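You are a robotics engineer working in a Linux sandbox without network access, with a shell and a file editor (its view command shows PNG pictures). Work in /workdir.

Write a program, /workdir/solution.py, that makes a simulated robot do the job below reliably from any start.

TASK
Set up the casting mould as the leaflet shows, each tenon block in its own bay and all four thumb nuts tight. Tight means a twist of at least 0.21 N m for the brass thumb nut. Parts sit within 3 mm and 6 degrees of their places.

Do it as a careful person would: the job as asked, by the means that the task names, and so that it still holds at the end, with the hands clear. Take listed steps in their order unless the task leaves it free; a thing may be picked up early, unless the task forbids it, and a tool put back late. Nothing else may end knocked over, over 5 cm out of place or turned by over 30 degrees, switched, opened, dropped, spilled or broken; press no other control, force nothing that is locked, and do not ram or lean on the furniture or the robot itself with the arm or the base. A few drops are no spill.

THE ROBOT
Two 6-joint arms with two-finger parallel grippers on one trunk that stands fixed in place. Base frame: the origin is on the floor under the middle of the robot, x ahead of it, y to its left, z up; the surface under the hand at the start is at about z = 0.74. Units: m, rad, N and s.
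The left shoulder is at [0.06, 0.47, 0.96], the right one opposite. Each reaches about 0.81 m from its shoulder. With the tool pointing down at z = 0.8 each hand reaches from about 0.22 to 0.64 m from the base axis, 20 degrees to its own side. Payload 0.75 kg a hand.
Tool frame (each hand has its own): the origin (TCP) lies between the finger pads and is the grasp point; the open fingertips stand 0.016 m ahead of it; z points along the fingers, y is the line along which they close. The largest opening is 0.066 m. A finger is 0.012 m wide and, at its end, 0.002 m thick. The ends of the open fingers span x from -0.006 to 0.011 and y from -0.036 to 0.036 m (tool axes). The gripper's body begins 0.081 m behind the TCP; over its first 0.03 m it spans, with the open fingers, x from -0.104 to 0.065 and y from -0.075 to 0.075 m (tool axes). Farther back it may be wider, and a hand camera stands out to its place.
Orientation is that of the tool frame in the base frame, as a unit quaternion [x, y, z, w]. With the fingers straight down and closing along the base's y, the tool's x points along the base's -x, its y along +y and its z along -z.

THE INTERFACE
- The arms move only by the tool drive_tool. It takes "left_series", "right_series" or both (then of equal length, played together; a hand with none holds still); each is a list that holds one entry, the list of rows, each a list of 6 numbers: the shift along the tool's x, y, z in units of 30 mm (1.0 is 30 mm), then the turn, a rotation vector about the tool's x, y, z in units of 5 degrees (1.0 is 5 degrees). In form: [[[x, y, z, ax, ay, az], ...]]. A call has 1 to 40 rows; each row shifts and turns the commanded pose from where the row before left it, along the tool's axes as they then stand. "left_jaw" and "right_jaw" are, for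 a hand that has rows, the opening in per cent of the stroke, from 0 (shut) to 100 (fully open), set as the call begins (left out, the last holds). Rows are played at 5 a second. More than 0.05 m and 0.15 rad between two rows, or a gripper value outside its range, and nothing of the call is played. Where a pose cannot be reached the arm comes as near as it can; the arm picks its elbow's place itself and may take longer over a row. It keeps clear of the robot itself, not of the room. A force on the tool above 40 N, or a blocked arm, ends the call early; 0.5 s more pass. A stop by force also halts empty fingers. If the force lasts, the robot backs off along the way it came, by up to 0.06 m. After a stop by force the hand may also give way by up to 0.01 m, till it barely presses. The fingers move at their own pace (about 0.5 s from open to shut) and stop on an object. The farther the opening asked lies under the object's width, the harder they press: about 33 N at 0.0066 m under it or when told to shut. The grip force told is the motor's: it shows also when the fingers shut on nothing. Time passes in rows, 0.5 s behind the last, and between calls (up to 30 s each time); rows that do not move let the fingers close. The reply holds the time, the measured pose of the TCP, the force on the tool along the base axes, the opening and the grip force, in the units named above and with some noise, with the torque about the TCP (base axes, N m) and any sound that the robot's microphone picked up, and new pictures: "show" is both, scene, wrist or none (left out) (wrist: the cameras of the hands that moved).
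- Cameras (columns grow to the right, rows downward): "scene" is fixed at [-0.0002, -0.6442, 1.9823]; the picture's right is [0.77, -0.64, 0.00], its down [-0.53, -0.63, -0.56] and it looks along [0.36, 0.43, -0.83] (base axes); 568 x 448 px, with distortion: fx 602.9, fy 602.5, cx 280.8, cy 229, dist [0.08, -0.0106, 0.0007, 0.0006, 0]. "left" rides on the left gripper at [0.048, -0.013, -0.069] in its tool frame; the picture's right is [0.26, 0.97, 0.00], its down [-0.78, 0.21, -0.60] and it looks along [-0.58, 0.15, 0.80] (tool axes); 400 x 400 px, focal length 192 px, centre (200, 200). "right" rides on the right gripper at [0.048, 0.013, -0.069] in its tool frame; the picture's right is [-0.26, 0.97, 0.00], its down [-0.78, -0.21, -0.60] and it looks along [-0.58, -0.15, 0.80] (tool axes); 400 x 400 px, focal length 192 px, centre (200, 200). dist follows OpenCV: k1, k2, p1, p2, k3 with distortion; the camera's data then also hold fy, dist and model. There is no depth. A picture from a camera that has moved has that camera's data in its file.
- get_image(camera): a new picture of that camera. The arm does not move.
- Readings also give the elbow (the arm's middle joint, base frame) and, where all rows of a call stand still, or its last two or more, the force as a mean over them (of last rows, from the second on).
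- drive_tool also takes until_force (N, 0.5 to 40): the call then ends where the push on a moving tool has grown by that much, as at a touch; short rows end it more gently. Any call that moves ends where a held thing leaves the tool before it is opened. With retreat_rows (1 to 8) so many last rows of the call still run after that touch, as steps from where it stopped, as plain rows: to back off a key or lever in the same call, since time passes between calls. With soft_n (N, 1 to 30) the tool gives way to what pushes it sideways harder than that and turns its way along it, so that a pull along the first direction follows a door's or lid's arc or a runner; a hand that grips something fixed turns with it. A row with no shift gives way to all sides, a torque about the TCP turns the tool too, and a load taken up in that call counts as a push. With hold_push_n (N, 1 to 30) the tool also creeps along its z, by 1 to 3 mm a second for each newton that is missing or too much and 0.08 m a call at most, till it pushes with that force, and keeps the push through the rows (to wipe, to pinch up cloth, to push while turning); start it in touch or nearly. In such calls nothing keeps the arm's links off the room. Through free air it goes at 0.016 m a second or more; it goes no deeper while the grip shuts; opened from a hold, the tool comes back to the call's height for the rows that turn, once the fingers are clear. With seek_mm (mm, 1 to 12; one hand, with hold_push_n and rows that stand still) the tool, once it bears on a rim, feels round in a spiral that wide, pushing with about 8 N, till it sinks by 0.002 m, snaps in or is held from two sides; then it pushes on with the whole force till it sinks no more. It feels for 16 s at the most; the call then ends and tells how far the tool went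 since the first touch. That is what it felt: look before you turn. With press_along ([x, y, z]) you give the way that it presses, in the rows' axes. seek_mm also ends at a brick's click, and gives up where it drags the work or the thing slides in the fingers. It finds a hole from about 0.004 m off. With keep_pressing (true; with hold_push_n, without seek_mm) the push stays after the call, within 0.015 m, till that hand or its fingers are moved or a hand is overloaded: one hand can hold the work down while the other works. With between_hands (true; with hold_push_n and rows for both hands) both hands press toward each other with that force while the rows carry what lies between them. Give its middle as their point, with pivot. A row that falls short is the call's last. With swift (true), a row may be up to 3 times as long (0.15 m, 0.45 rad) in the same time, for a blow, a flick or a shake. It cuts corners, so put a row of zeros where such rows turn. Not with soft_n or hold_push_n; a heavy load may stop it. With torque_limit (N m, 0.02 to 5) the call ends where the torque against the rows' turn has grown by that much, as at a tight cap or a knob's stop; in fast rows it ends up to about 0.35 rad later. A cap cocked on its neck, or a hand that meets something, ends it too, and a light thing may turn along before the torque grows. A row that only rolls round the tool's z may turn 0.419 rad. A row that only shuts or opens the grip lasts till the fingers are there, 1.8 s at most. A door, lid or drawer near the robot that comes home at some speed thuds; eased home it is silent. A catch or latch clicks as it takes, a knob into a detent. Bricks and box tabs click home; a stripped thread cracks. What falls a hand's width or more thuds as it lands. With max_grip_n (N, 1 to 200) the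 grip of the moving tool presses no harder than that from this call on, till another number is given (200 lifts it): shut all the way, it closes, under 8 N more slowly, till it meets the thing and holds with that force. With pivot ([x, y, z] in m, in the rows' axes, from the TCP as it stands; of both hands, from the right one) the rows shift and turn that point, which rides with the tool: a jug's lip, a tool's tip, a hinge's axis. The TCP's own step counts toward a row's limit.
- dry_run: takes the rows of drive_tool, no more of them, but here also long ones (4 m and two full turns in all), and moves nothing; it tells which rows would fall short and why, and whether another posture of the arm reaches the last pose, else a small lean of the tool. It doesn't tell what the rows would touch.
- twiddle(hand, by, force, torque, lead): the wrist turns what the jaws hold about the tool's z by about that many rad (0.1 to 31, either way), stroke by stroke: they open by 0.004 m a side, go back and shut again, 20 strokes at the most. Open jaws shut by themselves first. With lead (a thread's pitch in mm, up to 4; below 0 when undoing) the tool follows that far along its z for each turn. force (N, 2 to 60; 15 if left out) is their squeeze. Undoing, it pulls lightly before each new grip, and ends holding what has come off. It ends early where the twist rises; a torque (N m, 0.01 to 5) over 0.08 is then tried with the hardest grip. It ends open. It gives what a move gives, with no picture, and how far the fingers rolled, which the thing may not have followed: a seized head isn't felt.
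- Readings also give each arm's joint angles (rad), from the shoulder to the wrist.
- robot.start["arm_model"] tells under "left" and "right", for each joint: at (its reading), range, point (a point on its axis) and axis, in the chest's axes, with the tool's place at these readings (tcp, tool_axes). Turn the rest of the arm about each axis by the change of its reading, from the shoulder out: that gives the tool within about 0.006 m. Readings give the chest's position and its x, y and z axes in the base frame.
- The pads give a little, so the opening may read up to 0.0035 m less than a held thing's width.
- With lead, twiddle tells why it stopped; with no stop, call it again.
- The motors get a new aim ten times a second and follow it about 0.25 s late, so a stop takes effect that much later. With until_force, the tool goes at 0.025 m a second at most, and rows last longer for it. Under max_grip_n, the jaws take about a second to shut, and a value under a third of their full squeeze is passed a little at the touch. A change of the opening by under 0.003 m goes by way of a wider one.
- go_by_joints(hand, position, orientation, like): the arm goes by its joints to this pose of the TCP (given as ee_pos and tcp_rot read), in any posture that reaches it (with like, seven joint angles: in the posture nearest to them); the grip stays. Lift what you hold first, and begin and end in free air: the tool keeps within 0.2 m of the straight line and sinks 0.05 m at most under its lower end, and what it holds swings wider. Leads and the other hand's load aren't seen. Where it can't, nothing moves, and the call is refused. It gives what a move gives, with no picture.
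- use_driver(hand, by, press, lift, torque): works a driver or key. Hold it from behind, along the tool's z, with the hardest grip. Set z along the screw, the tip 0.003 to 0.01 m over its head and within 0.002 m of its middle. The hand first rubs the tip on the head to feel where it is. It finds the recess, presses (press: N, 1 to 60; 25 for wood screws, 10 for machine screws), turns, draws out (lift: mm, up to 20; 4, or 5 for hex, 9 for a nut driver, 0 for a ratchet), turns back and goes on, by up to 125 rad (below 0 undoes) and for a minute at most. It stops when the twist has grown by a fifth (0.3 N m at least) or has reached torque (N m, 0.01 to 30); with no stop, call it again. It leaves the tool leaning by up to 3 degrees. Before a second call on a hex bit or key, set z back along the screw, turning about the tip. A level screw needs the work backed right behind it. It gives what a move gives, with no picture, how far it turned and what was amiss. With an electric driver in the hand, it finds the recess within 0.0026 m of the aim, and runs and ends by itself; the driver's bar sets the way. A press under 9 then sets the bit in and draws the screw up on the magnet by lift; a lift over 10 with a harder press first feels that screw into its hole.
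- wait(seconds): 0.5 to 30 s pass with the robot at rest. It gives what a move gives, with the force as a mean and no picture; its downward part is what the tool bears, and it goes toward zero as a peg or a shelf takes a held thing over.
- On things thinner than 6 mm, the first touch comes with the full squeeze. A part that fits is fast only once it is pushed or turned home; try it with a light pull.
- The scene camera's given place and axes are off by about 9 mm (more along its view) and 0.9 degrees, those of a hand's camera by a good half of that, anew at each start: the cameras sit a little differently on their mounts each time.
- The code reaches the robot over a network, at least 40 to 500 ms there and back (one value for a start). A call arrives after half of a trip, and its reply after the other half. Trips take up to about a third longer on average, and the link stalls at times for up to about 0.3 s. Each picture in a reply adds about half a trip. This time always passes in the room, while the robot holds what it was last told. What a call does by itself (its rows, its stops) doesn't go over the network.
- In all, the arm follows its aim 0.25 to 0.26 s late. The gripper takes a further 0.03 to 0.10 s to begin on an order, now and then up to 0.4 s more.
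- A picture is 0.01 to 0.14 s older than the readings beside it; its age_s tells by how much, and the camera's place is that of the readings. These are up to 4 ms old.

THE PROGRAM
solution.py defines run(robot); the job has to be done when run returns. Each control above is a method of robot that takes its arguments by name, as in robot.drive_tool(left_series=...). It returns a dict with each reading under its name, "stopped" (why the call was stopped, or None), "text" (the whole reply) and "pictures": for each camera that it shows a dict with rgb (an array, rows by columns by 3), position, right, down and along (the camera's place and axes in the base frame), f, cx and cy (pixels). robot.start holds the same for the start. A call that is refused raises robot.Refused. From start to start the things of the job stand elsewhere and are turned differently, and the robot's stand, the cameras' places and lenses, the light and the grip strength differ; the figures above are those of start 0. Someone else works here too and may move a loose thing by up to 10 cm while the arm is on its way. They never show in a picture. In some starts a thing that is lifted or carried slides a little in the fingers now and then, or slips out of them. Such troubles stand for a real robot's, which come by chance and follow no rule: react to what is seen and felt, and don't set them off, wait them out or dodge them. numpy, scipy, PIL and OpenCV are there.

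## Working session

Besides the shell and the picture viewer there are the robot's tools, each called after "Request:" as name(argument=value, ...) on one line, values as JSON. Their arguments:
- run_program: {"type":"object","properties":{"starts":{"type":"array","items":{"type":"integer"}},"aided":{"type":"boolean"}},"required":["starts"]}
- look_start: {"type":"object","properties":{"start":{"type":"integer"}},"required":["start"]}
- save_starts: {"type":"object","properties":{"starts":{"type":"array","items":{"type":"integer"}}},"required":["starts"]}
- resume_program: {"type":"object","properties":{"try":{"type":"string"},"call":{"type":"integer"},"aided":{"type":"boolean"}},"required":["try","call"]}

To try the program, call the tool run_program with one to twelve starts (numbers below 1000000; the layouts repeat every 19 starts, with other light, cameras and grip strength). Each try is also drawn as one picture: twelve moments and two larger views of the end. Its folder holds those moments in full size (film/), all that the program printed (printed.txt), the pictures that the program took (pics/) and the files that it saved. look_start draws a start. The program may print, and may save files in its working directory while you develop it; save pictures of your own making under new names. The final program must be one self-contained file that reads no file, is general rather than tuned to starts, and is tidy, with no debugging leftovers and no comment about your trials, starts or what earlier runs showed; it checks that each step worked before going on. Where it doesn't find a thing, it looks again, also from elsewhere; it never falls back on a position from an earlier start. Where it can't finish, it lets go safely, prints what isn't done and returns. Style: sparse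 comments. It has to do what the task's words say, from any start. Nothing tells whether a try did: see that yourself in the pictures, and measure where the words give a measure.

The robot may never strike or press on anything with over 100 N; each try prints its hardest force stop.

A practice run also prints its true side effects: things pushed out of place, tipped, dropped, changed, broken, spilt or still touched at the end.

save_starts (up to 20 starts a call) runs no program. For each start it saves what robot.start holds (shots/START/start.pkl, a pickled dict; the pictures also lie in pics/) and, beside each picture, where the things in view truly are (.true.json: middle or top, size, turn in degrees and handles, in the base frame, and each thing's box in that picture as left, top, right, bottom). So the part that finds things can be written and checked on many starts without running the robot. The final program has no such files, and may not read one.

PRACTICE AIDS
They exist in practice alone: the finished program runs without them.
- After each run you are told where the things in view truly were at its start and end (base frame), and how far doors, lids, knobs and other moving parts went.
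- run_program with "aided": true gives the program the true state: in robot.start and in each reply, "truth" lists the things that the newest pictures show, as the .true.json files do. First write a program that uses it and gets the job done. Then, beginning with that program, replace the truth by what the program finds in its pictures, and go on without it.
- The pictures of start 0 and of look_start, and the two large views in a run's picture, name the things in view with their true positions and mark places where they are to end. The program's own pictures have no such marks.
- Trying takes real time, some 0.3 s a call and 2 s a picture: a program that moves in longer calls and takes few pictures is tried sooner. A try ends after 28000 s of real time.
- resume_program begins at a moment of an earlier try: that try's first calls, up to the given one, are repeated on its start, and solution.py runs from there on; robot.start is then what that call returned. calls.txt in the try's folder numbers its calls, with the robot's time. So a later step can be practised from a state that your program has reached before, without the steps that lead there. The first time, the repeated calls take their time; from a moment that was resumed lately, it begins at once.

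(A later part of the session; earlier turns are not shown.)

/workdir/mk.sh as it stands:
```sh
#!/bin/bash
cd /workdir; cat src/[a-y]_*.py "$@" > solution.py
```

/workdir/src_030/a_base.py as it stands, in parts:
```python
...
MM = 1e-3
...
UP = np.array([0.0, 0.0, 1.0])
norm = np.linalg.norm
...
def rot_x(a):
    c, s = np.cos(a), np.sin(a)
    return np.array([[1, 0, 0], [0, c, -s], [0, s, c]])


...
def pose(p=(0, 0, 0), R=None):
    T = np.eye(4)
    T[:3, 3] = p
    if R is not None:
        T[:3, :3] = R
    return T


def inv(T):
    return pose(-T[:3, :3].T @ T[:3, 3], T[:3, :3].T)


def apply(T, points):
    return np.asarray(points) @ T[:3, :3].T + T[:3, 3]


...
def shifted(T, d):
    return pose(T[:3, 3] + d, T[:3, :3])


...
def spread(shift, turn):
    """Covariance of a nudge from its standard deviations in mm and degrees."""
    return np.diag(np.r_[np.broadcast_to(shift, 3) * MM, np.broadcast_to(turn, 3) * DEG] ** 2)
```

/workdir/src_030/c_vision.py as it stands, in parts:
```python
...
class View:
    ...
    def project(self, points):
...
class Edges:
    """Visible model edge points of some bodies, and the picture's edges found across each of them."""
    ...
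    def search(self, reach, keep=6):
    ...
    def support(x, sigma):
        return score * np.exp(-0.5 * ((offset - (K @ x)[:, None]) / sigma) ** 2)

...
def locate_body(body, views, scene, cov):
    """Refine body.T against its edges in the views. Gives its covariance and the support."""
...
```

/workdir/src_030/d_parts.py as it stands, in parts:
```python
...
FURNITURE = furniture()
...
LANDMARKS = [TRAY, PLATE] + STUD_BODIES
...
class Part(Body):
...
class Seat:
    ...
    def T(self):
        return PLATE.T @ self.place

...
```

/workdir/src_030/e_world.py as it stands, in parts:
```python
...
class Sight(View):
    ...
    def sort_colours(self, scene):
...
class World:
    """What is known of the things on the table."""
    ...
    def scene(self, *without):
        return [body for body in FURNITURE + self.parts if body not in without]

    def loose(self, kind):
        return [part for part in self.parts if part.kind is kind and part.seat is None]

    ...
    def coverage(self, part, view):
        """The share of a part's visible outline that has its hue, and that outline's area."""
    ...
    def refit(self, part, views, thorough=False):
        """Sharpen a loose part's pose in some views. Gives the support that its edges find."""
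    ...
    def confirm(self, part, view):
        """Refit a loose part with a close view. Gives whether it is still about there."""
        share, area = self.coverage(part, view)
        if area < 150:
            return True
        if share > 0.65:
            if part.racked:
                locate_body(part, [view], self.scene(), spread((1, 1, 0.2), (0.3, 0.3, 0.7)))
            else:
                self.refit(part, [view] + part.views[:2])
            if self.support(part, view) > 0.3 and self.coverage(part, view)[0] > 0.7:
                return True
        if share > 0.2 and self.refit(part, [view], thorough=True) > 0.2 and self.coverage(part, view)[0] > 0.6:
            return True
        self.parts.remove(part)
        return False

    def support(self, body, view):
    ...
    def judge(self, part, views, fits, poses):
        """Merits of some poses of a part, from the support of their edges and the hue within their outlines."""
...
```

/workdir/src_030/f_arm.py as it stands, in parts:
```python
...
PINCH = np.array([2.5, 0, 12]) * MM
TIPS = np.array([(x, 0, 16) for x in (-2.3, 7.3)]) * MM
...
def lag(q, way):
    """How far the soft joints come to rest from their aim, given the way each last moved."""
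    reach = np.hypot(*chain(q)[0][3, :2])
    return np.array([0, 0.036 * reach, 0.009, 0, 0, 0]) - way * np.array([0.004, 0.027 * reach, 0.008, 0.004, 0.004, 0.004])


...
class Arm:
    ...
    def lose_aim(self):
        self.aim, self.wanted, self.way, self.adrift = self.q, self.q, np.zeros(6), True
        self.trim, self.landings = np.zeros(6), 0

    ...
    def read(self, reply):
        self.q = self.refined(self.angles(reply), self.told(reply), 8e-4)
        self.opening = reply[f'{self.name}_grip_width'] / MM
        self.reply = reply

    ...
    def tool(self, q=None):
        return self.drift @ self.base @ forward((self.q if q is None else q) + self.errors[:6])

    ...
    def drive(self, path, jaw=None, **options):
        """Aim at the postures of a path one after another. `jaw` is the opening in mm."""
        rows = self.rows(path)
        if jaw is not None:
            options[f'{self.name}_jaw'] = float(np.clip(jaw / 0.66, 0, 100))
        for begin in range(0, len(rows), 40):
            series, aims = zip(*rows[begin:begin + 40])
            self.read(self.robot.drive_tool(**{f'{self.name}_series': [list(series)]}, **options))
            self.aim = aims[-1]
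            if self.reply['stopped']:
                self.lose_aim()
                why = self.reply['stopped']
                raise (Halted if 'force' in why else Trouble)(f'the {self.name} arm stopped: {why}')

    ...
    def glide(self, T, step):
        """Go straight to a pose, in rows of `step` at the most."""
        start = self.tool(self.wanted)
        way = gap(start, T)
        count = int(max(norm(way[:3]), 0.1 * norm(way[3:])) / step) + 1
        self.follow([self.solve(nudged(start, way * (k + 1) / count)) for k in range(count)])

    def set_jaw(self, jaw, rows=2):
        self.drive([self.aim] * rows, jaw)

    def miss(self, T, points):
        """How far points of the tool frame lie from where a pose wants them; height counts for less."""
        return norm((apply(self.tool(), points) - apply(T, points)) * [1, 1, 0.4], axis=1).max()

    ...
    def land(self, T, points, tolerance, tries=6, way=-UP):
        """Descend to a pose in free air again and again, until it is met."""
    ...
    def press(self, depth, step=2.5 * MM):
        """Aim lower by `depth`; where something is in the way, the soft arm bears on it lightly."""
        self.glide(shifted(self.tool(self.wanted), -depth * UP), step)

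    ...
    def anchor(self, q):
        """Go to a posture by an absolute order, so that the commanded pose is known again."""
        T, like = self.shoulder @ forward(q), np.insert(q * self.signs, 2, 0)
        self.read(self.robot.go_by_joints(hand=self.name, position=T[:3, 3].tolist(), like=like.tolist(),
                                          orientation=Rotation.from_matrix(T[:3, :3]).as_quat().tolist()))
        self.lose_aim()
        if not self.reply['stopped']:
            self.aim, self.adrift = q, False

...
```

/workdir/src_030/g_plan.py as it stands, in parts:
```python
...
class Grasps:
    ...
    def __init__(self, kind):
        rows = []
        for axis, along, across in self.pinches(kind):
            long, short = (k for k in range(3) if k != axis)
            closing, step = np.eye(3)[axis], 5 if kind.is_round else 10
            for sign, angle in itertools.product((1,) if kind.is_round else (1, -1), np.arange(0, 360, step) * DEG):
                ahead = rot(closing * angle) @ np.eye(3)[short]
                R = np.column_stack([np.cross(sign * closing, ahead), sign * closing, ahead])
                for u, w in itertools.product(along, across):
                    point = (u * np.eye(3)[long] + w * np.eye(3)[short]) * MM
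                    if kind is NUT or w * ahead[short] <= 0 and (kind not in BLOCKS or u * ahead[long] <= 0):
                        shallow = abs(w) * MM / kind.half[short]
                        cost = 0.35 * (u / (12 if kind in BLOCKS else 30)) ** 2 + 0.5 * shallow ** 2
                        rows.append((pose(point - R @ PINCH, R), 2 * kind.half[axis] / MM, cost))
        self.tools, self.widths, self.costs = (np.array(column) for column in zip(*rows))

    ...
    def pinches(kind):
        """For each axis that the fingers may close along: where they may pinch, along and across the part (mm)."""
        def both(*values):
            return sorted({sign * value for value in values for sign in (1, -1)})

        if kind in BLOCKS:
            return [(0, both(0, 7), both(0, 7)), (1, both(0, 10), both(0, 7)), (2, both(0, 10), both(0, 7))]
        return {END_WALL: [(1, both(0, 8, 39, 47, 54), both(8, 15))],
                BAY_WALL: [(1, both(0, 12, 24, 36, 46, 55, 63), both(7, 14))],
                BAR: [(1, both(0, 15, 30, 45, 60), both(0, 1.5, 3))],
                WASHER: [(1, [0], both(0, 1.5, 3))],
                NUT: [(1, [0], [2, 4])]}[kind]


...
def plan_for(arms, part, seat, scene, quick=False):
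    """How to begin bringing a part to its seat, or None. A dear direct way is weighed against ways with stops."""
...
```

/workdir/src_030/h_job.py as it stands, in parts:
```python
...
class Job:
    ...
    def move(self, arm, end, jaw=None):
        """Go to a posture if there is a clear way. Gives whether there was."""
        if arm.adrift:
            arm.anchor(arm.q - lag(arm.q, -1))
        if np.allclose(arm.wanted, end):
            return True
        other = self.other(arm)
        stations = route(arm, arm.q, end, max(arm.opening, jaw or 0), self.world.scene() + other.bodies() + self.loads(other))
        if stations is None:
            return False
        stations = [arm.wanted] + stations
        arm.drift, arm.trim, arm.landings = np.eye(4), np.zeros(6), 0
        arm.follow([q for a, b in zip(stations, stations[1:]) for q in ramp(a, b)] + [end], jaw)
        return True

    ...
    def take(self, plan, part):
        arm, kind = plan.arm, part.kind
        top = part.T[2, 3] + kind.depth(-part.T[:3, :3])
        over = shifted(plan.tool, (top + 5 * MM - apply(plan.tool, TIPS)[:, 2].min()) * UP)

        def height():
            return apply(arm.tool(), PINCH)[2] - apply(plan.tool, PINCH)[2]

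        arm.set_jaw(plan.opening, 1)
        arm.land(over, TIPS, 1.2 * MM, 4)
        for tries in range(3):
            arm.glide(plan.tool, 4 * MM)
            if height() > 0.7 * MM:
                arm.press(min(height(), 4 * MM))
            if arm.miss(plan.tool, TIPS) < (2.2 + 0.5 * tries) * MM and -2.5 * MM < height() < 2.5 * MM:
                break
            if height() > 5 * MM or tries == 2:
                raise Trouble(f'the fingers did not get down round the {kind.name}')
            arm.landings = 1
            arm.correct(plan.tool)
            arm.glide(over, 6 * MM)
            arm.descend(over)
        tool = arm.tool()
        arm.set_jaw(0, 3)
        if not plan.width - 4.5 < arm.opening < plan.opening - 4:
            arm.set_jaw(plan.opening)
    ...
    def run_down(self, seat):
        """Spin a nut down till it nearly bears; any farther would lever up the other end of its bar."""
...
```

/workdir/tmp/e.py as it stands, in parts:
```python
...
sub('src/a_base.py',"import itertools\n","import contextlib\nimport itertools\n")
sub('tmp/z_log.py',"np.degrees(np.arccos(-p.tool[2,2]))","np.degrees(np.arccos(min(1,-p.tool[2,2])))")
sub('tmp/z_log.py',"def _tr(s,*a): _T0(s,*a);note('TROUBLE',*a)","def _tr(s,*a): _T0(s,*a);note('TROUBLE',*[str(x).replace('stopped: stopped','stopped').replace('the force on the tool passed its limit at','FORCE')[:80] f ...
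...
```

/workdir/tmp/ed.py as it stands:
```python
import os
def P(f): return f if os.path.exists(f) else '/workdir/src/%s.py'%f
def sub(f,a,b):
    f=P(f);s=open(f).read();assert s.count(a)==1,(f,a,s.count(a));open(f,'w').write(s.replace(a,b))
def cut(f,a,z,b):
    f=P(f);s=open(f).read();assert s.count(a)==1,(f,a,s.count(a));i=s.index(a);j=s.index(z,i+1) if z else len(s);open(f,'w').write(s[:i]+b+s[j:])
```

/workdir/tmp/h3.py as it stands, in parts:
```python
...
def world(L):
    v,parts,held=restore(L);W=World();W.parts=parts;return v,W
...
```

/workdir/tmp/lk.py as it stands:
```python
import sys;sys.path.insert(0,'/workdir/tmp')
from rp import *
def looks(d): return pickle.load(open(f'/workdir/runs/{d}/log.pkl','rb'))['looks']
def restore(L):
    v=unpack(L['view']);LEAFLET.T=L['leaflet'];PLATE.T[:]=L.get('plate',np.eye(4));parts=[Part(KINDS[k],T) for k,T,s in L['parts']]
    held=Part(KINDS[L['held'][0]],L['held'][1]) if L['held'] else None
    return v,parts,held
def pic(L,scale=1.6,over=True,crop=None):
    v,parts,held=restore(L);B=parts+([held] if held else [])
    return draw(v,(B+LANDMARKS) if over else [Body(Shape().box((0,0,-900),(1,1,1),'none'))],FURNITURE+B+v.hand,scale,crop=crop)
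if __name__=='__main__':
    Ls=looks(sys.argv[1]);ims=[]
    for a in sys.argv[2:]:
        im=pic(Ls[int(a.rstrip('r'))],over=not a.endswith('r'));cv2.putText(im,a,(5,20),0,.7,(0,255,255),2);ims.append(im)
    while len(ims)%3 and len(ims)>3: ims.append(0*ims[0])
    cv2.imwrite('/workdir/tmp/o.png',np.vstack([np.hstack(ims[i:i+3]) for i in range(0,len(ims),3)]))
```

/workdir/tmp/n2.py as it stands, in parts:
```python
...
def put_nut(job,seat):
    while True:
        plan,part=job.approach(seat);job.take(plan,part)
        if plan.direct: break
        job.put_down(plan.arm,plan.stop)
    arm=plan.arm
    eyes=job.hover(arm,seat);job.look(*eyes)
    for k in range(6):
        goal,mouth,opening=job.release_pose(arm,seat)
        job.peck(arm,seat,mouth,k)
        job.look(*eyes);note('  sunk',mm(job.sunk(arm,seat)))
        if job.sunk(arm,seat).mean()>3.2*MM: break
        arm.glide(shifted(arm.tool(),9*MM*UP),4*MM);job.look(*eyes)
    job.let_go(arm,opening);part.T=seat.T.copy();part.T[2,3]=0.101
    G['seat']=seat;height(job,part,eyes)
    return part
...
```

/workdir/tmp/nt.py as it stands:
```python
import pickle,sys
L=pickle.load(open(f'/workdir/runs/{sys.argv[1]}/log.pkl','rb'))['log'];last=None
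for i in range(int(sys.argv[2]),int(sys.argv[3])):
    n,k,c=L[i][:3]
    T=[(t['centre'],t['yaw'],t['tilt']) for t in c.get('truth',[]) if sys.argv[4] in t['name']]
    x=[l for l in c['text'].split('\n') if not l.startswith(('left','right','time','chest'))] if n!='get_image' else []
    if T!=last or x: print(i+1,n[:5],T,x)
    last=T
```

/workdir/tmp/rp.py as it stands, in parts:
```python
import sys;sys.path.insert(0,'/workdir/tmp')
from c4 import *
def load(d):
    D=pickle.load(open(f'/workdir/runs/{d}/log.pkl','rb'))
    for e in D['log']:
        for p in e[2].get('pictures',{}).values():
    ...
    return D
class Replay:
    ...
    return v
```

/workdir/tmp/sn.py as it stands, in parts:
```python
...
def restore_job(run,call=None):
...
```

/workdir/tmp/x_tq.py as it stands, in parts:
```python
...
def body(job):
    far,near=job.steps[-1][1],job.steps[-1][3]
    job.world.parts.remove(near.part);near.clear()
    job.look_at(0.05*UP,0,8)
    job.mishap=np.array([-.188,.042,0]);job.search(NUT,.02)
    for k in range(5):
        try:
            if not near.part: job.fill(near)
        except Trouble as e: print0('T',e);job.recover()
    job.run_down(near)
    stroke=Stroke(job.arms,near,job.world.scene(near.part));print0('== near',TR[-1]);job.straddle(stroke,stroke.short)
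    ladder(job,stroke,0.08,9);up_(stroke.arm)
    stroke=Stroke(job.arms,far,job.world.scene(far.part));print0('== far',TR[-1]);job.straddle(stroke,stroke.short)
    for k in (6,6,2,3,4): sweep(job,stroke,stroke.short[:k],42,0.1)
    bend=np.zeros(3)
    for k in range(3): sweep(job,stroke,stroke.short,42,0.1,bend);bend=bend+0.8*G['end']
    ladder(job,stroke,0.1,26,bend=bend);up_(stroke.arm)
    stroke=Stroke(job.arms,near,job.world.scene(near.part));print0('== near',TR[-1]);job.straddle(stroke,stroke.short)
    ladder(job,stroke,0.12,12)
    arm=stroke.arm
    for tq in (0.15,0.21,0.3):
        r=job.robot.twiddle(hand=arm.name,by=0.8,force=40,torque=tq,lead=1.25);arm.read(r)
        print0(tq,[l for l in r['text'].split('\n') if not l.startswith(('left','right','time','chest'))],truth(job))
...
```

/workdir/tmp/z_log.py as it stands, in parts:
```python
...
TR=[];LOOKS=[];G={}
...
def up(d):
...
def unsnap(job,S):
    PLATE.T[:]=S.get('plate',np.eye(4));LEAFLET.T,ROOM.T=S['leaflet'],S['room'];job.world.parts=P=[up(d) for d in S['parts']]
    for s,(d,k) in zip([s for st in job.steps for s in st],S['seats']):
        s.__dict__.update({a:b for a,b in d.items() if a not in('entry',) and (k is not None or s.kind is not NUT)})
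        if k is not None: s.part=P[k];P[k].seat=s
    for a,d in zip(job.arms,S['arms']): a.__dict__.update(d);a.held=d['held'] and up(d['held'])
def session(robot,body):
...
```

```bash
cd /workdir && cat tmp/lk3.py; cat tmp/c4.py | head -20; sed -n '1,/^class World/p' src/e_world.py
```

```text
from lk import *
ims=[]
for a in sys.argv[1:]:
    run,n=a.split(':');im=pic(looks(run)[int(n.rstrip('r'))],1.3,over=not n.endswith('r'));cv2.putText(im,a[-9:],(5,20),0,.7,(0,255,255),2);ims.append(im)
while len(ims)%3 and len(ims)>3: ims.append(0*ims[0])
cv2.imwrite('/workdir/tmp/o.png',np.vstack([np.hstack(ims[i:i+3]) for i in range(0,len(ims),3)]))
import sys;sys.path.insert(0,'/workdir/tmp')
from c1 import *
COUNT=dict(zip(KINDS,(1,1,1,2,4,2,4,4)))
def report(W,k):
    T=truth(k);out=[];used=[]
    for t in T:
        c=[p for p in W.parts if p.kind is t.kind and p not in used]
        p=min(c,key=lambda p:norm(p.T[:3,3]-t.T[:3,3]),default=None);nm=t.kind.name[:5]
        if p is None or norm(p.T[:3,3]-t.T[:3,3])>.03: out.append('MISS '+nm+str((t.T[:2,3]*1e3).round()));continue
        used.append(p);e=norm(p.T[:3,3]-t.T[:3,3])*1e3;ti=tilt_of(p.T)/DEG;ya=0 if t.kind.is_round else wrap(yaw_of(p.T)-yaw_of(t.T),np.pi*(1+(t.kind is END_WALL)))/DEG
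        if e>3 or abs(ti-t.tilt)>5 or abs(ya)>4: out.append('%s e%.0f t%.0f/%d y%.0f'%(nm,e,ti,t.tilt,ya))
    out+=['nut t%.0f'%(tilt_of(p.T)/DEG) for p in W.loose(NUT) if p not in used and tilt_of(p.T)>.1]
    for kind in KINDS:
        n=len(W.loose(kind))
        if n!=COUNT[kind]: out.append('#%s=%d'%(kind.name[:5],n)+(str([(p.T[:2,3]*1e3).round() for p in W.loose(kind) if p not in used]) if n>COUNT[kind] else ''))
    return out
if __name__=='__main__':
  ims=[]
  for k in map(int,sys.argv[1:]):
    V=startviews([k]);t=time.time();W=World();W.find_leaflet(V);W.check_racks(V);n=len(W.parts);t1=time.time()
# ---------------------------------------------------------------- finding things

class Sight(View):
    """A view that also knows how strongly each pixel speaks for or against each hue."""

    def sort_colours(self, scene):
        grid = np.mgrid[4:self.size[0]:8, 4:self.size[1]:8].reshape(2, -1).T
        _, stuff, normal, _ = cast(scene + self.hand, self.T[:3, 3], self.rays(grid))
        log = np.log(self.smooth + 12)
        cast_of = log[grid[:, 1], grid[:, 0]] - LOG_COLOUR[stuff]
        wooden = np.isin(stuff, [MATERIAL['table'], MATERIAL['tray']])
        wood = wooden & (normal[:, 2] > 0.9) & (np.ptp(cast_of, axis=1) < 0.3)
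        log -= np.median(cast_of[wood], 0) if wood.sum() > 20 else 0
        u, v, light = log[..., 0] - log[..., 1], log[..., 2] - log[..., 1], log.max(2) - np.log(112)
        glare = np.where((self.smooth.max(2) > 225) & (light > 0.65), (-10 * v).clip(0, 0.4), -1)
        scores = {'red': (u - 0.50) / 0.12, 'green': np.minimum(-u - 0.03, -v - 0.1) / 0.07,
                  'blue': (cv2.GaussianBlur(v, (0, 0), 0.8) - 0.18) / 0.1, 'gold': np.maximum((-v - 0.62) / 0.12, glare),
                  'pale': np.minimum.reduce([(0.15 - np.abs(u)) / 0.05, (0.21 - np.abs(v)) / 0.06, (light - 0.05) / 0.1])}
        weight = ((light + 0.9) / 0.3).clip(0, 1)
        dark_grey = (np.hypot(u, v) < 0.17) & (light < -0.35)
        self.hues = {hue: (score.clip(-1, 1) * weight * np.where(dark_grey, 0.3, 1)).astype(np.float32)
                     for hue, score in scores.items()}
        # The plies on the blue block's sides blur to grey, which stands out from wood only.
        wooden = cv2.resize(wooden.reshape(-1, len(range(4, self.size[1], 8))).T.astype(np.uint8), self.size) > 0
        beside_blue = cv2.dilate(cv2.erode(self.hues['blue'], np.ones((2, 2))), np.ones((31, 31))) > 0.5
        plies = beside_blue & (cv2.blur(v - u, (3, 3)) > -0.22) & (cv2.blur(light, (3, 3)) < 0.15)
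        self.hues['blue'] = np.where(plies, np.maximum(self.hues['blue'], 0.6 * wooden), self.hues['blue'])
        ply = np.ones([2 * int(1.6 * MM * self.focus[0] / max(self.T[2, 3] - 0.05, 0.07)) + 1] * 2)
        for block in BLOCKS:
            self.hues[block.hue] = cv2.morphologyEx(self.hues[block.hue], cv2.MORPH_CLOSE, ply)

    def render(self, scene):
        """Depth and owner of every pixel, at half resolution."""
        shape = (self.size[1] // 2, self.size[0] // 2)
        grid = np.indices(shape)[::-1].reshape(2, -1).T * 2 + 0.5
        depth, _, _, owner = cast(scene + self.hand, self.T[:3, 3], self.rays(grid))
        return depth.reshape(shape), owner.reshape(shape)

    def overlap(self, kind, poses, evidence, depth):
        """For each pose of a part: the evidence summed over its outline, and its visible area in pixels."""
        R, p = poses[:, :3, :3].transpose(0, 2, 1), poses[:, None, :3, 3] - self.T[:3, 3]
        points = kind.skin @ R + p
        facing = -np.einsum('nki,nki->nk', kind.normals @ R, points)
        z = np.maximum(points @ self.T[:3, 2], 1e-3)
        pixel = np.rint(self.project(points + self.T[:3, 3])).astype(int)
        x, y = pixel[..., 0].clip(0, self.size[0] - 1), pixel[..., 1].clip(0, self.size[1] - 1)
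        seen = (x == pixel[..., 0]) & (y == pixel[..., 1]) & (depth[y // 2, x // 2] > z - 5 * MM)
        area = kind.areas * facing.clip(0) * self.focus[0] ** 2 / z ** 3 * seen
        return (area * evidence[y, x]).sum(1), area.sum(1)


def climb(merit, mean, sigma, count=250, rounds=6):
    """Maximise by sampling ever more closely about the best samples. Gives the best one and its merit."""
    best = np.array([mean], float)
    for k in range(rounds):
        parents = best[RANDOM.integers(len(best), size=count)]
        swarm = np.vstack([best, parents + RANDOM.standard_normal(parents.shape) * sigma * 0.55 ** k])
        merits = merit(swarm)
        best = swarm[np.argsort(-merits)[:12]]
    return best[0], merits.max()


def poses_of(positions, R):
    T = np.tile(np.eye(4), (len(positions), 1, 1))
    T[:, :3, 3], T[:, :3, :3] = positions, R
    return T


def turns_by(vectors):
    return Rotation.from_rotvec(vectors).as_matrix()


class Ground:
    """Heights of whatever a thing could rest on, round a point."""

    def __init__(self, scene, centre):
        self.corner = centre[:2] - 0.15
        xy = self.corner + np.indices((101, 101)).reshape(2, -1).T * 3 * MM
        eye = np.array([*centre[:2], 20.0])
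        rays = np.column_stack([xy, np.zeros(len(xy))]) - eye
        depth = cast([body for body in scene if body not in STUD_BODIES + [CLIPS]], eye, rays)[0]
        self.heights = np.where(np.isfinite(depth), eye[2] * (1 - depth), TABLE_Z).reshape(101, 101)

    def __call__(self, points):
        cell = np.rint((points[..., :2] - self.corner) / (3 * MM)).astype(int).clip(0, 100)
        return self.heights[cell[..., 0], cell[..., 1]]


def overlaps(kind, poses, seen):
    return sum(np.array(view.overlap(kind, poses, evidence, depth)) for view, evidence, depth in seen)


def best_resting(kind, R, near, ground, seen):
    """Where a part that lies in the attitude R covers the most evidence."""
    def poses(x):
        return poses_of(np.column_stack([x[:, :2], ground(x) + kind.depth(R)]), turns_by(x[:, 2:] * UP) @ R)

    sigma = np.array([*[0.004 + 0.2 * kind.half.max()] * 2, 1.8 if kind.is_round or kind is END_WALL else 1.0])
    x, _ = climb(lambda x: overlaps(kind, poses(x), seen)[0], (*near[:2], 0), sigma, *((70, 5) if kind.is_round else (150, 7)))
    return poses(x[None])[0]


def best_leaning(kind, start, slant, ground, seen):
    """The pose near a first guess, at any tilt, in which a part touches the ground and covers the most evidence."""
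    def poses(x):
        return poses_of(start[:3, 3] + x[:, :3], turns_by(x[:, 3:]) @ start[:3, :3])

    def merit(x):
        T = poses(x)
        rim = kind.rim @ T[:, :3, :3].transpose(0, 2, 1) + T[:, None, :3, 3]
        afloat = np.abs((rim[..., 2] - ground(rim)).min(1))
        score, area = overlaps(kind, T, seen)
        return score / (area.mean() + 1) - 0.015 * (afloat / MM - 1.5).clip(0)

    return poses(climb(merit, np.zeros(6), np.r_[[3 * MM] * 3, [1.5 * slant] * 3], 120, 6)[0][None])[0]


def lying_flat(kind, T, ground):
    """The nearest pose in which a part rests on level ground."""
    up = T[2, :3]
    if kind.is_round:
        ups = [np.r_[unit(up[:2] + 1e-9) * norm(R[2, :2]), (R @ turn[:3, :3])[2, 2]] for R in kind.rests for turn in kind.turns]
    else:
        ups = [sign * axis for axis in np.eye(3) if axis @ kind.half < 0.05 for sign in (1, -1)]
    axis = T[:3, :3] @ max(ups, key=lambda candidate: candidate @ up)
    R = rot(unit(np.cross(axis, UP)) * np.arccos(min(axis[2], 1))) @ T[:3, :3]
    level = np.percentile(ground(apply(pose(T[:3, 3], R), kind.rim * 0.9)), 95)
    return pose((*T[:2, 3], level + kind.depth(R)), R)


def find_tray(picture):
    """The working frame in the base frame, from a picture that shows the tray and the plate."""
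    view, cell = Sight(picture), 6 * MM
    x, y = np.meshgrid(np.arange(0.0, 1.1, cell), np.arange(-0.8, 0.8, cell), indexing='ij')
    pixels = view.project(np.dstack([x, y, np.full_like(x, TRAY_HEIGHT + 8 * MM)]))
    log = np.log(view.colours(pixels) + 12)
    yellowish = (log[..., 1] - log[..., 2]).clip(-0.1, 0.5)
    light = log[..., 1] - np.median(log[..., 1])
    wood = (yellowish * (light + 0.3).clip(0, 0.8) * view.inside(pixels)).astype(np.float32)
    gx, gy = np.meshgrid(np.arange(-40, 41) * cell, np.arange(-80, 81) * cell, indexing='ij')
    best = (-1, None)
    for yaw in np.arange(-24, 25, 3) * DEG:
        local = np.dstack([gx, gy, 0 * gx]) @ rot_z(yaw)
        on_tray, on_plate = (((local > body.shape.low) & (local < body.shape.high))[..., :2].all(2) for body in (TRAY, PLATE))
        match = cv2.matchTemplate(wood, (on_tray & ~on_plate).astype(np.float32), cv2.TM_CCOEFF_NORMED)
        i, j = np.unravel_index(match.argmax(), match.shape)
        if match[i, j] > best[0]:
            best = (match[i, j], pose((x[i + 40, j + 80], y[i + 40, j + 80], TRAY_HEIGHT), rot_z(yaw)))
    told, view.T = view.T, inv(best[1]) @ view.T
    _, fit = locate_camera(view, FURNITURE, spread(10, 0.9))
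    ahead = view.project([[0, 0, 0], [0, 0.1, 0], [0, -0.1, 0]])
    view.T = told
    middle, left, right = view.on_level(ahead, TRAY_HEIGHT)
    return pose(middle, rot_z(np.arctan2(right[0] - left[0], left[1] - right[1]))), fit


class World:
```

```bash
cd /workdir/tmp && export OPENBLAS_NUM_THREADS=1; cat lk.py; python3 lk3.py 032_start39:1r 032_start39:3r 032_start39:4 032_start39:5 032_start39:6 032_start39:13r
```

```text
import sys;sys.path.insert(0,'/workdir/tmp')
from rp import *
def looks(d): return pickle.load(open(f'/workdir/runs/{d}/log.pkl','rb'))['looks']
def restore(L):
    v=unpack(L['view']);LEAFLET.T=L['leaflet'];PLATE.T[:]=L.get('plate',np.eye(4));parts=[Part(KINDS[k],T) for k,T,s in L['parts']]
    held=Part(KINDS[L['held'][0]],L['held'][1]) if L['held'] else None
    return v,parts,held
def pic(L,scale=1.6,over=True,crop=None):
    v,parts,held=restore(L);B=parts+([held] if held else [])
    return draw(v,(B+LANDMARKS) if over else [Body(Shape().box((0,0,-900),(1,1,1),'none'))],FURNITURE+B+v.hand,scale,crop=crop)
if __name__=='__main__':
    Ls=looks(sys.argv[1]);ims=[]
    for a in sys.argv[2:]:
        im=pic(Ls[int(a.rstrip('r'))],over=not a.endswith('r'));cv2.putText(im,a,(5,20),0,.7,(0,255,255),2);ims.append(im)
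    while len(ims)%3 and len(ims)>3: ims.append(0*ims[0])
    cv2.imwrite('/workdir/tmp/o.png',np.vstack([np.hstack(ims[i:i+3]) for i in range(0,len(ims),3)]))Traceback (most recent call last):
  File "/workdir/tmp/lk3.py", line 1, in <module>
    from lk import *
  File "/workdir/tmp/lk.py", line 2, in <module>
    from rp import *
  File "/workdir/tmp/rp.py", line 2, in <module>
    from c4 import *
  File "/workdir/tmp/c4.py", line 2, in <module>
    from c1 import *
  File "/workdir/tmp/c1.py", line 2, in <module>
    from dev import *
  File "/workdir/dev.py", line 2, in <module>
    for _f in sorted(glob.glob('/workdir/src/[a-z]_*.py')): exec(compile(open(_f).read(),_f,'exec'))
                                                            ~~~~^^^^^^^^^^^^^^^^^^^^^^^^^^^^^^^^^^^^
  File "/workdir/src/a_base.py", line 8, in <module>
    from scipy.linalg import block_diag
    from ._cythonized_array_utils import *
  File "scipy/linalg/_cythonized_array_utils.pyx", line 11, in init scipy.linalg._cythonized_array_utils
    from scipy._lib._array_api import (Array, array_namespace, is_lazy_array,
                                       is_numpy, is_marray, xp_result_device,
                                       xp_size, xp_result_type)
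    from scipy._lib.array_api_compat import (
    ...<11 lines>...
    )
    from numpy import *  # noqa: F403  # pyright: ignore[reportWildcardImportFromLibrary]
    ^^^^^^^^^^^^^^^^^^^
  File "<frozen importlib._bootstrap>", line 1418, in _handle_fromlist
  File "<frozen importlib._bootstrap>", line 1420, in _handle_fromlist
    import numpy.testing as testing
    from ._private import extbuild
    import pathlib
    from ._local import *
    import ntpath
  File "<frozen importlib._bootstrap>", line 1360, in _find_and_load
  File "<frozen importlib._bootstrap>", line 1331, in _find_and_load_unlocked
  File "<frozen importlib._bootstrap>", line 935, in _load_unlocked
  File "<frozen importlib._bootstrap>", line 1176, in exec_module
  File "<frozen ntpath>", line 172, in <module>
  File "/workdir/tmp/nt.py", line 2, in <module>
    L=pickle.load(open(f'/workdir/runs/{sys.argv[1]}/log.pkl','rb'))['log'];last=None
                  ~~~~^^^^^^^^^^^^^^^^^^^^^^^^^^^^^^^^^^^^^^^^^^^^^
FileNotFoundError: [Errno 2] No such file or directory: '/workdir/runs/032_start39:1r/log.pkl'
```

View /workdir/tmp/o.png

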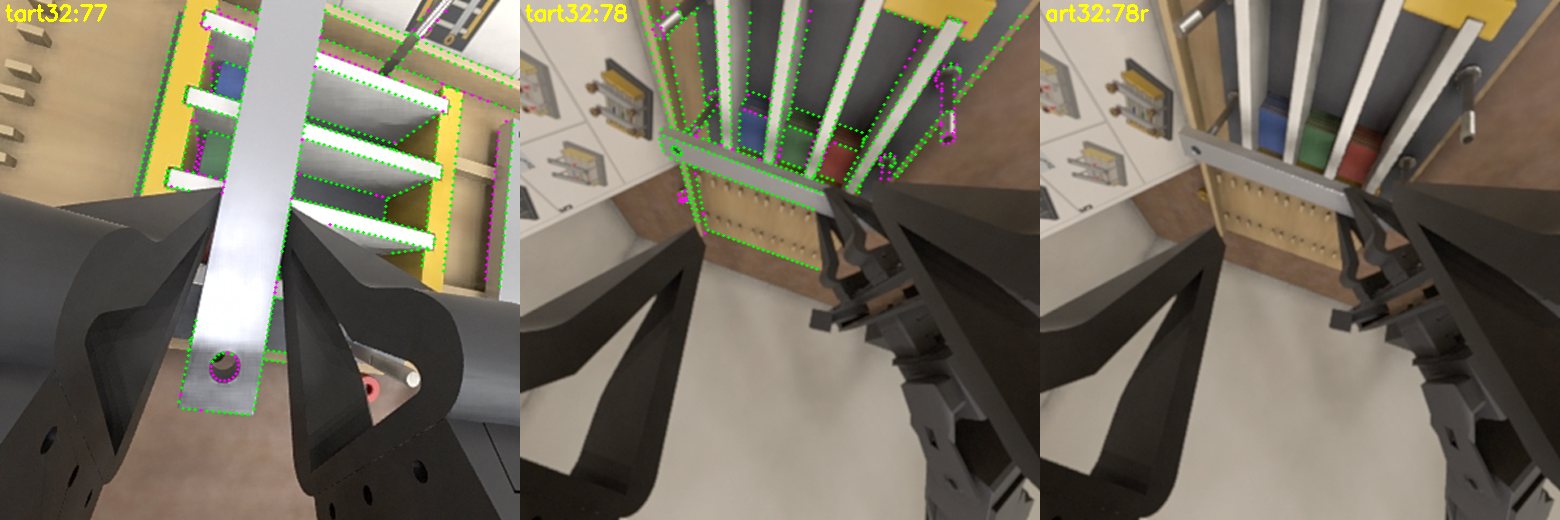

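```bash
cd /workdir/tmp && mv nt.py tru.py; export OPENBLAS_NUM_THREADS=1; cat > zoom.py <<'E'
from lk import *
# zoom.py x,y,z half run:look ...   crops round a W point (mm) or 'held'
ims=[]
for a in sys.argv[3:]:
    run,n=a.split(':');L=looks(run)[int(n.rstrip('r'))];v,parts,held=restore(L)
    p=held.T[:3,3] if sys.argv[1]=='held' or held and sys.argv[1].endswith('h') else np.array(eval(sys.argv[1].rstrip('h')))*MM
    c=v.project(p[None])[0];h=float(sys.argv[2])*MM*v.focus[0]/norm(p-v.T[:3,3]);k=130/h
    im=cv2.warpAffine(v.rgb.astype(np.uint8)[...,::-1],np.array([[k,0,130-k*c[0]],[0,k,130-k*c[1]]]),(260,260),flags=cv2.INTER_CUBIC)
    if not n.endswith('r'):
        B=parts+([held] if held else []);e=Edges(v,B+LANDMARKS,FURNITURE+B+v.hand,1.5)
        for x,y in (e.pixel-c)*k+130: cv2.circle(im,(int(x),int(y)),1,(0,255,0),-1)
    cv2.putText(im,a[-9:],(5,16),0,.5,(0,255,255),1);ims.append(im)
while len(ims)%6 and len(ims)>6: ims.append(0*ims[0])
cv2.imwrite('/workdir/tmp/o.png',np.vstack([np.hstack(ims[i:i+6]) for i in range(0,len(ims),6)]))
E
R=032_start39; python3 zoom.py "(-189,44,-4)h" 30 $R:1r $R:2r $R:3r $R:4r $R:5r $R:6r $R:1 $R:2 $R:3 $R:4 $R:5 $R:6
```

```text
(no output)
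```

View /workdir/tmp/o.png

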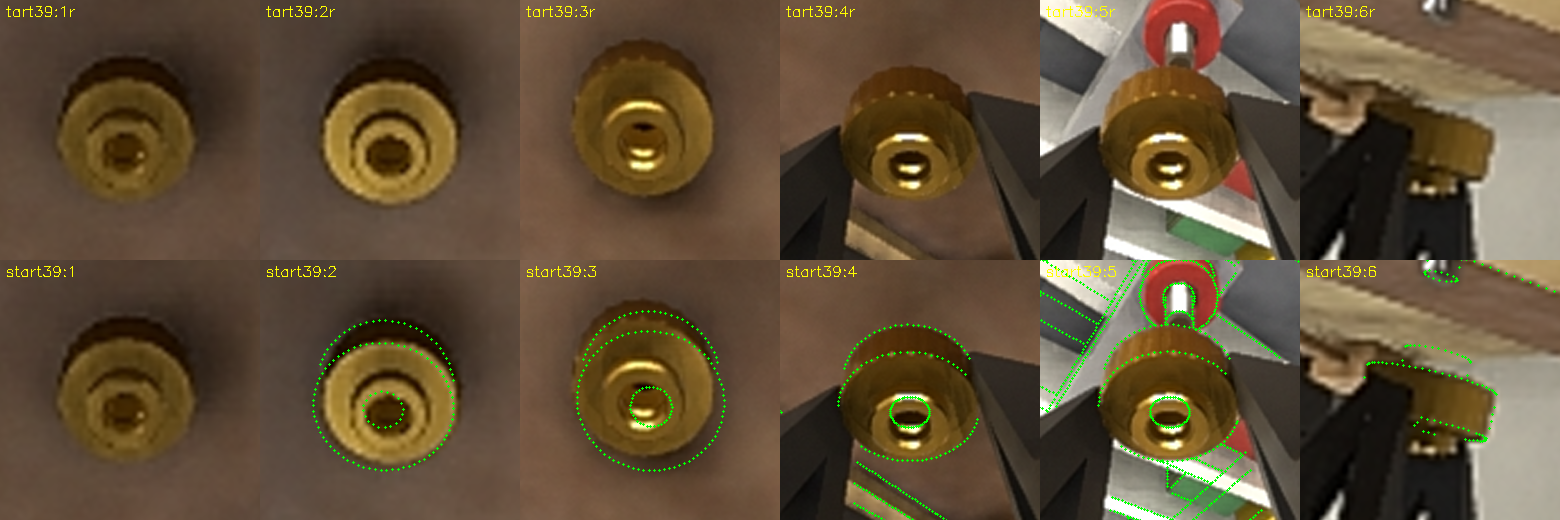

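```bash
cd /workdir/tmp && export OPENBLAS_NUM_THREADS=1; cat > flip.py <<'E'
from lk import *
def both(L,p0):
    v,parts,held=restore(L);W=World();W.parts=[p for p in parts if norm(p.T[:3,3]-p0)>.02]
    part=Part(NUT,pose(p0));W.parts.append(part);v.sort_colours(W.scene());out=[]
    if W.coverage(part,v)[1]<150: return
    for R in (np.eye(3),rot_x(np.pi)):
        part.T=pose(p0,R);f=locate_body(part,[v],W.scene(),spread((3,3,.3),(.2,.2,15)))[1];out.append((f,part.T.copy()))
    return np.round([f for f,_ in out],2),W.judge(part,[v],*zip(*out)).round(2)
Ls=looks('032_start39')
for n in (1,2,3): print('flipped',both(Ls[n],np.array([-189,43,-4])*MM))
import re
for run in ('030_start39','030_start35','030_start41','030_start42','030_start38'):
    Ls=looks(run);T=open(f'/workdir/runs/{run}/trace.txt').read().split('\n')
    for a,b in zip(T,T[1:]):
        if 'plan thumb nut' in a and 'look#' in b:
            p=np.array(eval(re.search(r'\[.*?\]',a)[0]))*MM
            if p[2]<.02: print(run[-2:],both(Ls[int(re.search(r'look#(\d+)',b)[1])],p))
E
python3 flip.py; sed -n '/^class Shape/,/^class Body/p' ../src/b_shapes.py | grep -n "def cylinder" -A22; grep -n "def outline" -A32 ../src/c_vision.py
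```

```text
flipped (array([0.52, 0.51]), array([0.57, 0.57]))
flipped (array([0.54, 0.55]), array([0.59, 0.6 ]))
flipped (array([0.49, 0.46]), array([0.55, 0.53]))
39 (array([0.67, 0.28]), array([0.76, 0.37]))
39 (array([0.64, 0.31]), array([0.72, 0.39]))
39 (array([0.57, 0.39]), array([0.64, 0.46]))
39 (array([0.6 , 0.34]), array([0.66, 0.41]))
35 (array([0.64, 0.27]), array([0.73, 0.35]))
35 (array([0.59, 0.32]), array([0.68, 0.4 ]))
35 (array([0.53, 0.39]), array([0.6 , 0.47]))
35 (array([0.53, 0.29]), array([0.6 , 0.36]))
35 (array([0.64, 0.38]), array([0.7 , 0.45]))
41 (array([0.66, 0.26]), array([0.75, 0.34]))
41 (array([0.62, 0.3 ]), array([0.7 , 0.39]))
41 (array([0.61, 0.35]), array([0.68, 0.42]))
41 (array([0.6 , 0.28]), array([0.67, 0.36]))
42 (array([0.67, 0.28]), array([0.75, 0.37]))
42 (array([0.59, 0.23]), array([0.69, 0.31]))
42 (array([0.56, 0.31]), array([0.64, 0.39]))
42 (array([0.61, 0.32]), array([0.68, 0.39]))
42 (array([0.67, 0.29]), array([0.75, 0.38]))
42 (array([0.68, 0.31]), array([0.75, 0.39]))
38 (array([0.68, 0.28]), array([0.76, 0.36]))
38 (array([0.67, 0.29]), array([0.75, 0.37]))
38 (array([0.56, 0.28]), array([0.64, 0.36]))
38 (array([0.52, 0.27]), array([0.59, 0.35]))
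27:    def cylinder(self, xy, z, diameter, material, weight=1.0, rims=(1, 1)):
28-        centre = np.array([*xy, (z[0] + z[1]) / 2]) * MM
29-        self.cylinders.append((centre, diameter * MM / 2, (z[1] - z[0]) * MM / 2, MATERIAL[material], weight))
30-        self.grow(centre + CORNERS * [diameter, diameter, z[1] - z[0]] * MM / 2)
31-        for level, share in zip(z, rims):
32-            if weight * share:
33-                self.rings.append((np.array([*xy, level]) * MM, diameter * MM / 2, weight * share, 0))
34-        return self
35-
36-    def hole(self, xy, levels, diameter, weight=1.0):
37-        self.rings += [(np.array([*xy, z]) * MM, diameter * MM / 2, weight, 1) for z in levels]
38-        return self
39-
40-    def recess(self, xy, z, size, weight=1.0):
41-        corners = [np.array([xy[0] + a * size[0] / 2, xy[1] + b * size[1] / 2, z]) * MM
42-                   for a, b in ((-1, -1), (1, -1), (1, 1), (-1, 1))]
43-        self.lines += [(corners[k - 1], corners[k], weight, 1) for k in range(4)]
44-        return self
45-
46-    def hull(self, points, material):
47-        points = np.array(points) * MM
48-        self.grow(points)
49-        self.hulls.append((np.unique(ConvexHull(points).equations.round(9), axis=0), MATERIAL[material]))
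58:def outline(body, view, pitch):
59-    """Points on a body's lines, about `pitch` pixels apart: rows of point, tangent, weight, is-a-recess."""
60-    shape = body.shape
61-    eye = apply(inv(body.T), view.T[:3, 3])
62-    lines, rows = list(shape.lines), [np.zeros((0, 8))]
63-    for centre, radius, half, _, weight in shape.cylinders:
64-        to_eye = (eye - centre)[:2]
65-        if weight and norm(to_eye) > radius:
66-            for side in (-1, 1):
67-                a = np.arctan2(to_eye[1], to_eye[0]) + side * np.arccos(radius / norm(to_eye))
68-                point = centre + radius * np.array([np.cos(a), np.sin(a), 0])
69-                lines.append((point - half * UP, point + half * UP, weight, 0))
70-    if lines:
71-        a, b, weight, dark = (np.array(column) for column in zip(*lines))
72-        way = unit(b - a)
73-        first, last = ((a - eye) * way).sum(1), ((b - eye) * way).sum(1)
74-        foot = a - first[:, None] * way
75-        distance = np.maximum(norm(foot - eye, axis=1), 1e-6)
76-        first, last = np.arctan2(first, distance) + 1.5 / view.focus[0], np.arctan2(last, distance) - 1.5 / view.focus[0]
77-        count = np.ceil((last - first) * view.focus[0] / pitch - 0.3).clip(0).astype(int)
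78-        k = np.repeat(np.arange(len(a)), count)
79-        share = (np.arange(len(k)) - (np.cumsum(count) - count)[k] + 0.5) / count[k]
80-        points = foot[k] + way[k] * (distance[k] * np.tan(first[k] + share * (last - first)[k]))[:, None]
81-        rows.append(np.column_stack([points, way[k], weight[k], dark[k]]))
82-    for centre, radius, weight, dark in shape.rings:
83-        count = int(np.clip(2 * np.pi * radius * view.focus[0] / norm(centre - eye) / pitch * 1.3, 8, 80))
84-        a = np.arange(count) * 2 * np.pi / count
85-        c, s, one = np.cos(a), np.sin(a), np.ones(count)
86-        rows.append(np.column_stack([centre + radius * np.column_stack([c, s, 0 * c]), -s, c, 0 * c,
87-                                     weight * one, dark * one]))
88-    rows = np.vstack(rows)
89-    rows[:, :3], rows[:, 3:6] = apply(body.T, rows[:, :3]), rows[:, 3:6] @ body.T[:3, :3].T
90-    return rows
```

```bash
cd /workdir/tmp && export OPENBLAS_NUM_THREADS=1; python3 - <<'E'
from ed import *
sub('e_world','''            if self.support(part, view) > 0.3 and self.coverage(part, view)[0] > 0.7:
                return True
        if share > 0.2 and self.refit(part, [view], thorough=True) > 0.2 and self.coverage(part, view)[0] > 0.6:
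            return True
        self.parts.remove(part)
        return False
''','''        there = share > 0.65 and self.support(part, view) > 0.3 and self.coverage(part, view)[0] > 0.7
        if not there and share > 0.2:
            there = self.refit(part, [view], thorough=True) > 0.2 and self.coverage(part, view)[0] > 0.6
        if not there:
            self.parts.remove(part)
        elif part.kind is NUT and abs(part.T[2, 2]) > 0.97:
            self.check_hub(part, view)
        return there

    def check_hub(self, nut, view):
        """Find which way up a nut lies. Its outline is much the same either way, and its hub shows only faintly."""
        seen, found = nut.T, []
        for T in (seen, seen @ pose(R=rot_x(np.pi))):
            nut.T = T
            fit = locate_body(nut, [view], self.scene(), spread((3, 3, 0.3), 0.2))[1]
            found.append((fit - 0.03 * T[2, 2], T if T is seen else nut.T))
        nut.T = max(found, key=lambda entry: entry[0])[1]
''')
E
cat > flip2.py <<'E'
from sn import *
import time
job=restore_job('032_start39',7)
nut=job.world.loose(NUT)[0];nut.T=nut.T@pose(R=rot_x(np.pi));seat=job.steps[-1][3]
def show(p,part): print('plan',p.arm.name,'c%.1f'%p.cost,'lean%.0f'%np.degrees(np.arccos(min(1,-p.tool[2,2]))),(apply(inv(part.T)@p.tool,PINCH)*1e3).round(),p.direct,None if p.stop is None else (p.stop[:3,3].round(3),p.stop[:3,2].round(2)))
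for k in range(3):
    t=time.time();p=plan_for(job.arms,nut,seat,job.world.scene(nut));show(p,nut);print(time.time()-t)
    if p.stop is None: break
    nut.T=p.stop
E
python3 flip2.py; sed -i 's/for run in (.*/import os\nfor run in [d for d in sorted(os.listdir("\/workdir\/runs")) if d[:3] in ("030","027")]:/; s/if p\[2\]<.02: print.*/if p[2]<.02 and (r:=both(Ls[int(re.search(r"look#(\\d+)",b)[1])],p)): print("%.2f"%(r[0][0]-r[0][1]),end=" ")/' flip.py; python3 flip.py
```

```text
plan left c16.2 lean5 [ 0.  0. -0.] False None
8.73175597190857
flipped (array([0.52, 0.51]), array([0.57, 0.57]))
flipped (array([0.54, 0.55]), array([0.59, 0.6 ]))
flipped (array([0.49, 0.46]), array([0.55, 0.53]))
0.37 0.32 0.23 0.26 0.28 0.24 0.40 0.05 0.36 0.25 0.31 0.27 0.44 0.37 0.17 0.28 0.36 0.04 0.16 0.41 0.36 0.35 0.28 0.22 0.17 0.40 0.12 0.21 0.35 -0.04 0.37 0.27 0.14 0.24 0.26 0.04 0.07 0.32 0.25 0.40 0.38 0.28 0.25 0.39 0.32 0.18 0.26 0.41 0.31 0.26 0.32 0.39 0.36 0.25 0.29 0.38 0.37 
```

```bash
cd /workdir/tmp && export OPENBLAS_NUM_THREADS=1; python3 - <<'E'
from ed import *
sub('g_plan',"shallow = abs(w) * MM / kind.half[short]","shallow = (w - 2.8) / 2.5 if kind is NUT else w * MM / kind.half[short]")
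sub('g_plan',"NUT: [(1, [0], [2, 4])]","NUT: [(1, [0], [0, 2, 4])]")
sub('g_plan',"BAR: [(1, both(0, 15, 30, 45, 60), both(0, 1.5, 3))]","BAR: [(1, both(0, 15, 30, 45), both(0, 1.5, 3))]")
E
python3 flip2.py; sed -i 's/print("%.2f"%(r\[0\]\[0\]-r\[0\]\[1\]),end=" ")/r[0][0]-r[0][1]<.13 and print(run,re.search(r"look#(\\d+)",b)[1],p*1e3,r[0],T[T.index(b)+1][:90])/' flip.py; python3 flip.py
```

```text
plan left c9.0 lean50 [0. 0. 0.] False (array([-0.185,  0.12 ,  0.003]), array([-0.5 , -0.87,  0.  ]))
2.2466371059417725
plan left c1.3 lean36 [ 0. -0.  2.] True None
0.3311028480529785
flipped (array([0.52, 0.51]), array([0.57, 0.57]))
flipped (array([0.54, 0.55]), array([0.59, 0.6 ]))
flipped (array([0.49, 0.46]), array([0.55, 0.53]))
027_start25 226 [-140. -210.    3.] [0.32 0.27] 766 t1611  confirm True fit0.55 [0.1, 0.1, -0.0][-0.0, -0.0, 0.6]
030_start32 353 [186. 275.  -1.] [0.41 0.37] 1084 t2149  confirm True fit0.54 [2.6, 0.1, -3.4][21.0, 33.0, -0.0]
030_start34 219 [ 184. -277.   -4.] [0.41 0.29] 753 t1590  confirm True fit0.51 [0.3, 0.1, -0.2][-0.0, 0.0, -0.0]
030_start34 228 [ 184. -277.   -5.] [0.01 0.05] 812 t1713  confirm False fit0.53 [0.0, 0.0, 0.0][0.0, 0.0, 0.0]
030_start37 195 [-138.  163.   -1.] [0.27 0.23] 641 t1213  confirm True fit0.57 [-0.5, 0.5, -0.2][-1.4, 1.7, -0.5]
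030_start37 219 [ -59. -390.    1.] [0.28 0.21] 761 t1560  confirm True fit0.52 [-0.1, -1.6, 0.1][-7.1, -0.0, -0.1]
```

```bash
cd /workdir/tmp && export OPENBLAS_NUM_THREADS=1; python3 - <<'E'
from ed import *
sub('f_arm','''        self.aim, self.wanted, self.way, self.adrift = self.q, self.q, np.zeros(6), True
''','''        self.aim, self.wanted, self.way, self.unanchored = self.q, self.q, np.zeros(6), np.inf
''')
sub('f_arm','''            self.aim = aims[-1]
            if self.reply['stopped']:''','''            self.aim, self.unanchored = aims[-1], self.unanchored + len(aims)
            if self.reply['stopped']:''')
sub('f_arm','''        """Go to a posture by an absolute order, so that the commanded pose is known again."""''',
'''        """Go to a posture by an absolute order. After a stop, or many relative rows, the commanded pose is unknown."""''')
sub('f_arm','''            self.aim, self.adrift = q, False''','''            self.aim, self.unanchored = q, 0''')
sub('h_job','''        if arm.adrift:
            arm.anchor(arm.q - lag(arm.q, -1))
''','''        if arm.unanchored > 120:
            with contextlib.suppress(self.robot.Refused):
                arm.anchor(arm.q - lag(arm.q, -1))
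''')
sub('h_job','''        arm.set_jaw(plan.opening, 1)
        arm.land(over, TIPS, 1.2 * MM, 4)
        for tries in range(3):
            arm.glide(plan.tool, 4 * MM)
            if height() > 0.7 * MM:
                arm.press(min(height(), 4 * MM))
            if arm.miss(plan.tool, TIPS) < (2.2 + 0.5 * tries) * MM and -2.5 * MM < height() < 2.5 * MM:
                break
            if height() > 5 * MM or tries == 2:
''','''        spare = np.clip(top - apply(plan.tool, PINCH)[2] - 2.5 * MM, 2.5 * MM, 7 * MM)
        arm.set_jaw(plan.opening, 1)
        arm.land(over, TIPS, 1.2 * MM, 4)
        for tries, highest in enumerate((2.5 * MM, spare, spare)):
            arm.glide(plan.tool, 4 * MM)
            if height() > 0.7 * MM:
                arm.press(min(height(), 4 * MM))
            if arm.miss(shifted(plan.tool, height() * UP), TIPS) < (2.1 + 0.7 * tries) * MM and -2.5 * MM < height() < highest:
                break
            if height() > spare + 2.5 * MM or tries == 2:
''')
sub('z_log.py',"    for a,d in zip(job.arms,S['arms']): a.__dict__.update(d);a.held=d['held'] and up(d['held'])","    for a,d in zip(job.arms,S['arms']): a.__dict__.update(d);a.held=d['held'] and up(d['held']);a.unanchored=np.inf")
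sub('x_tq.py',"    for k in range(5):\n        try:","    for k in range(6):\n        try:")
sub('x_tq.py',"    job.run_down(near)\n","    print0('\\n'.join(l[:110] for l in TR if any(w in l for w in ('plan','SEATED','TROUBLE','confirm'))))\n    job.run_down(near)\n")
E
cd ..; grep -n adrift src/*.py tmp/z_log.py; ./mk.sh tmp/z_log.py tmp/r.py tmp/x_tq.py
```

```text
(no output)
```

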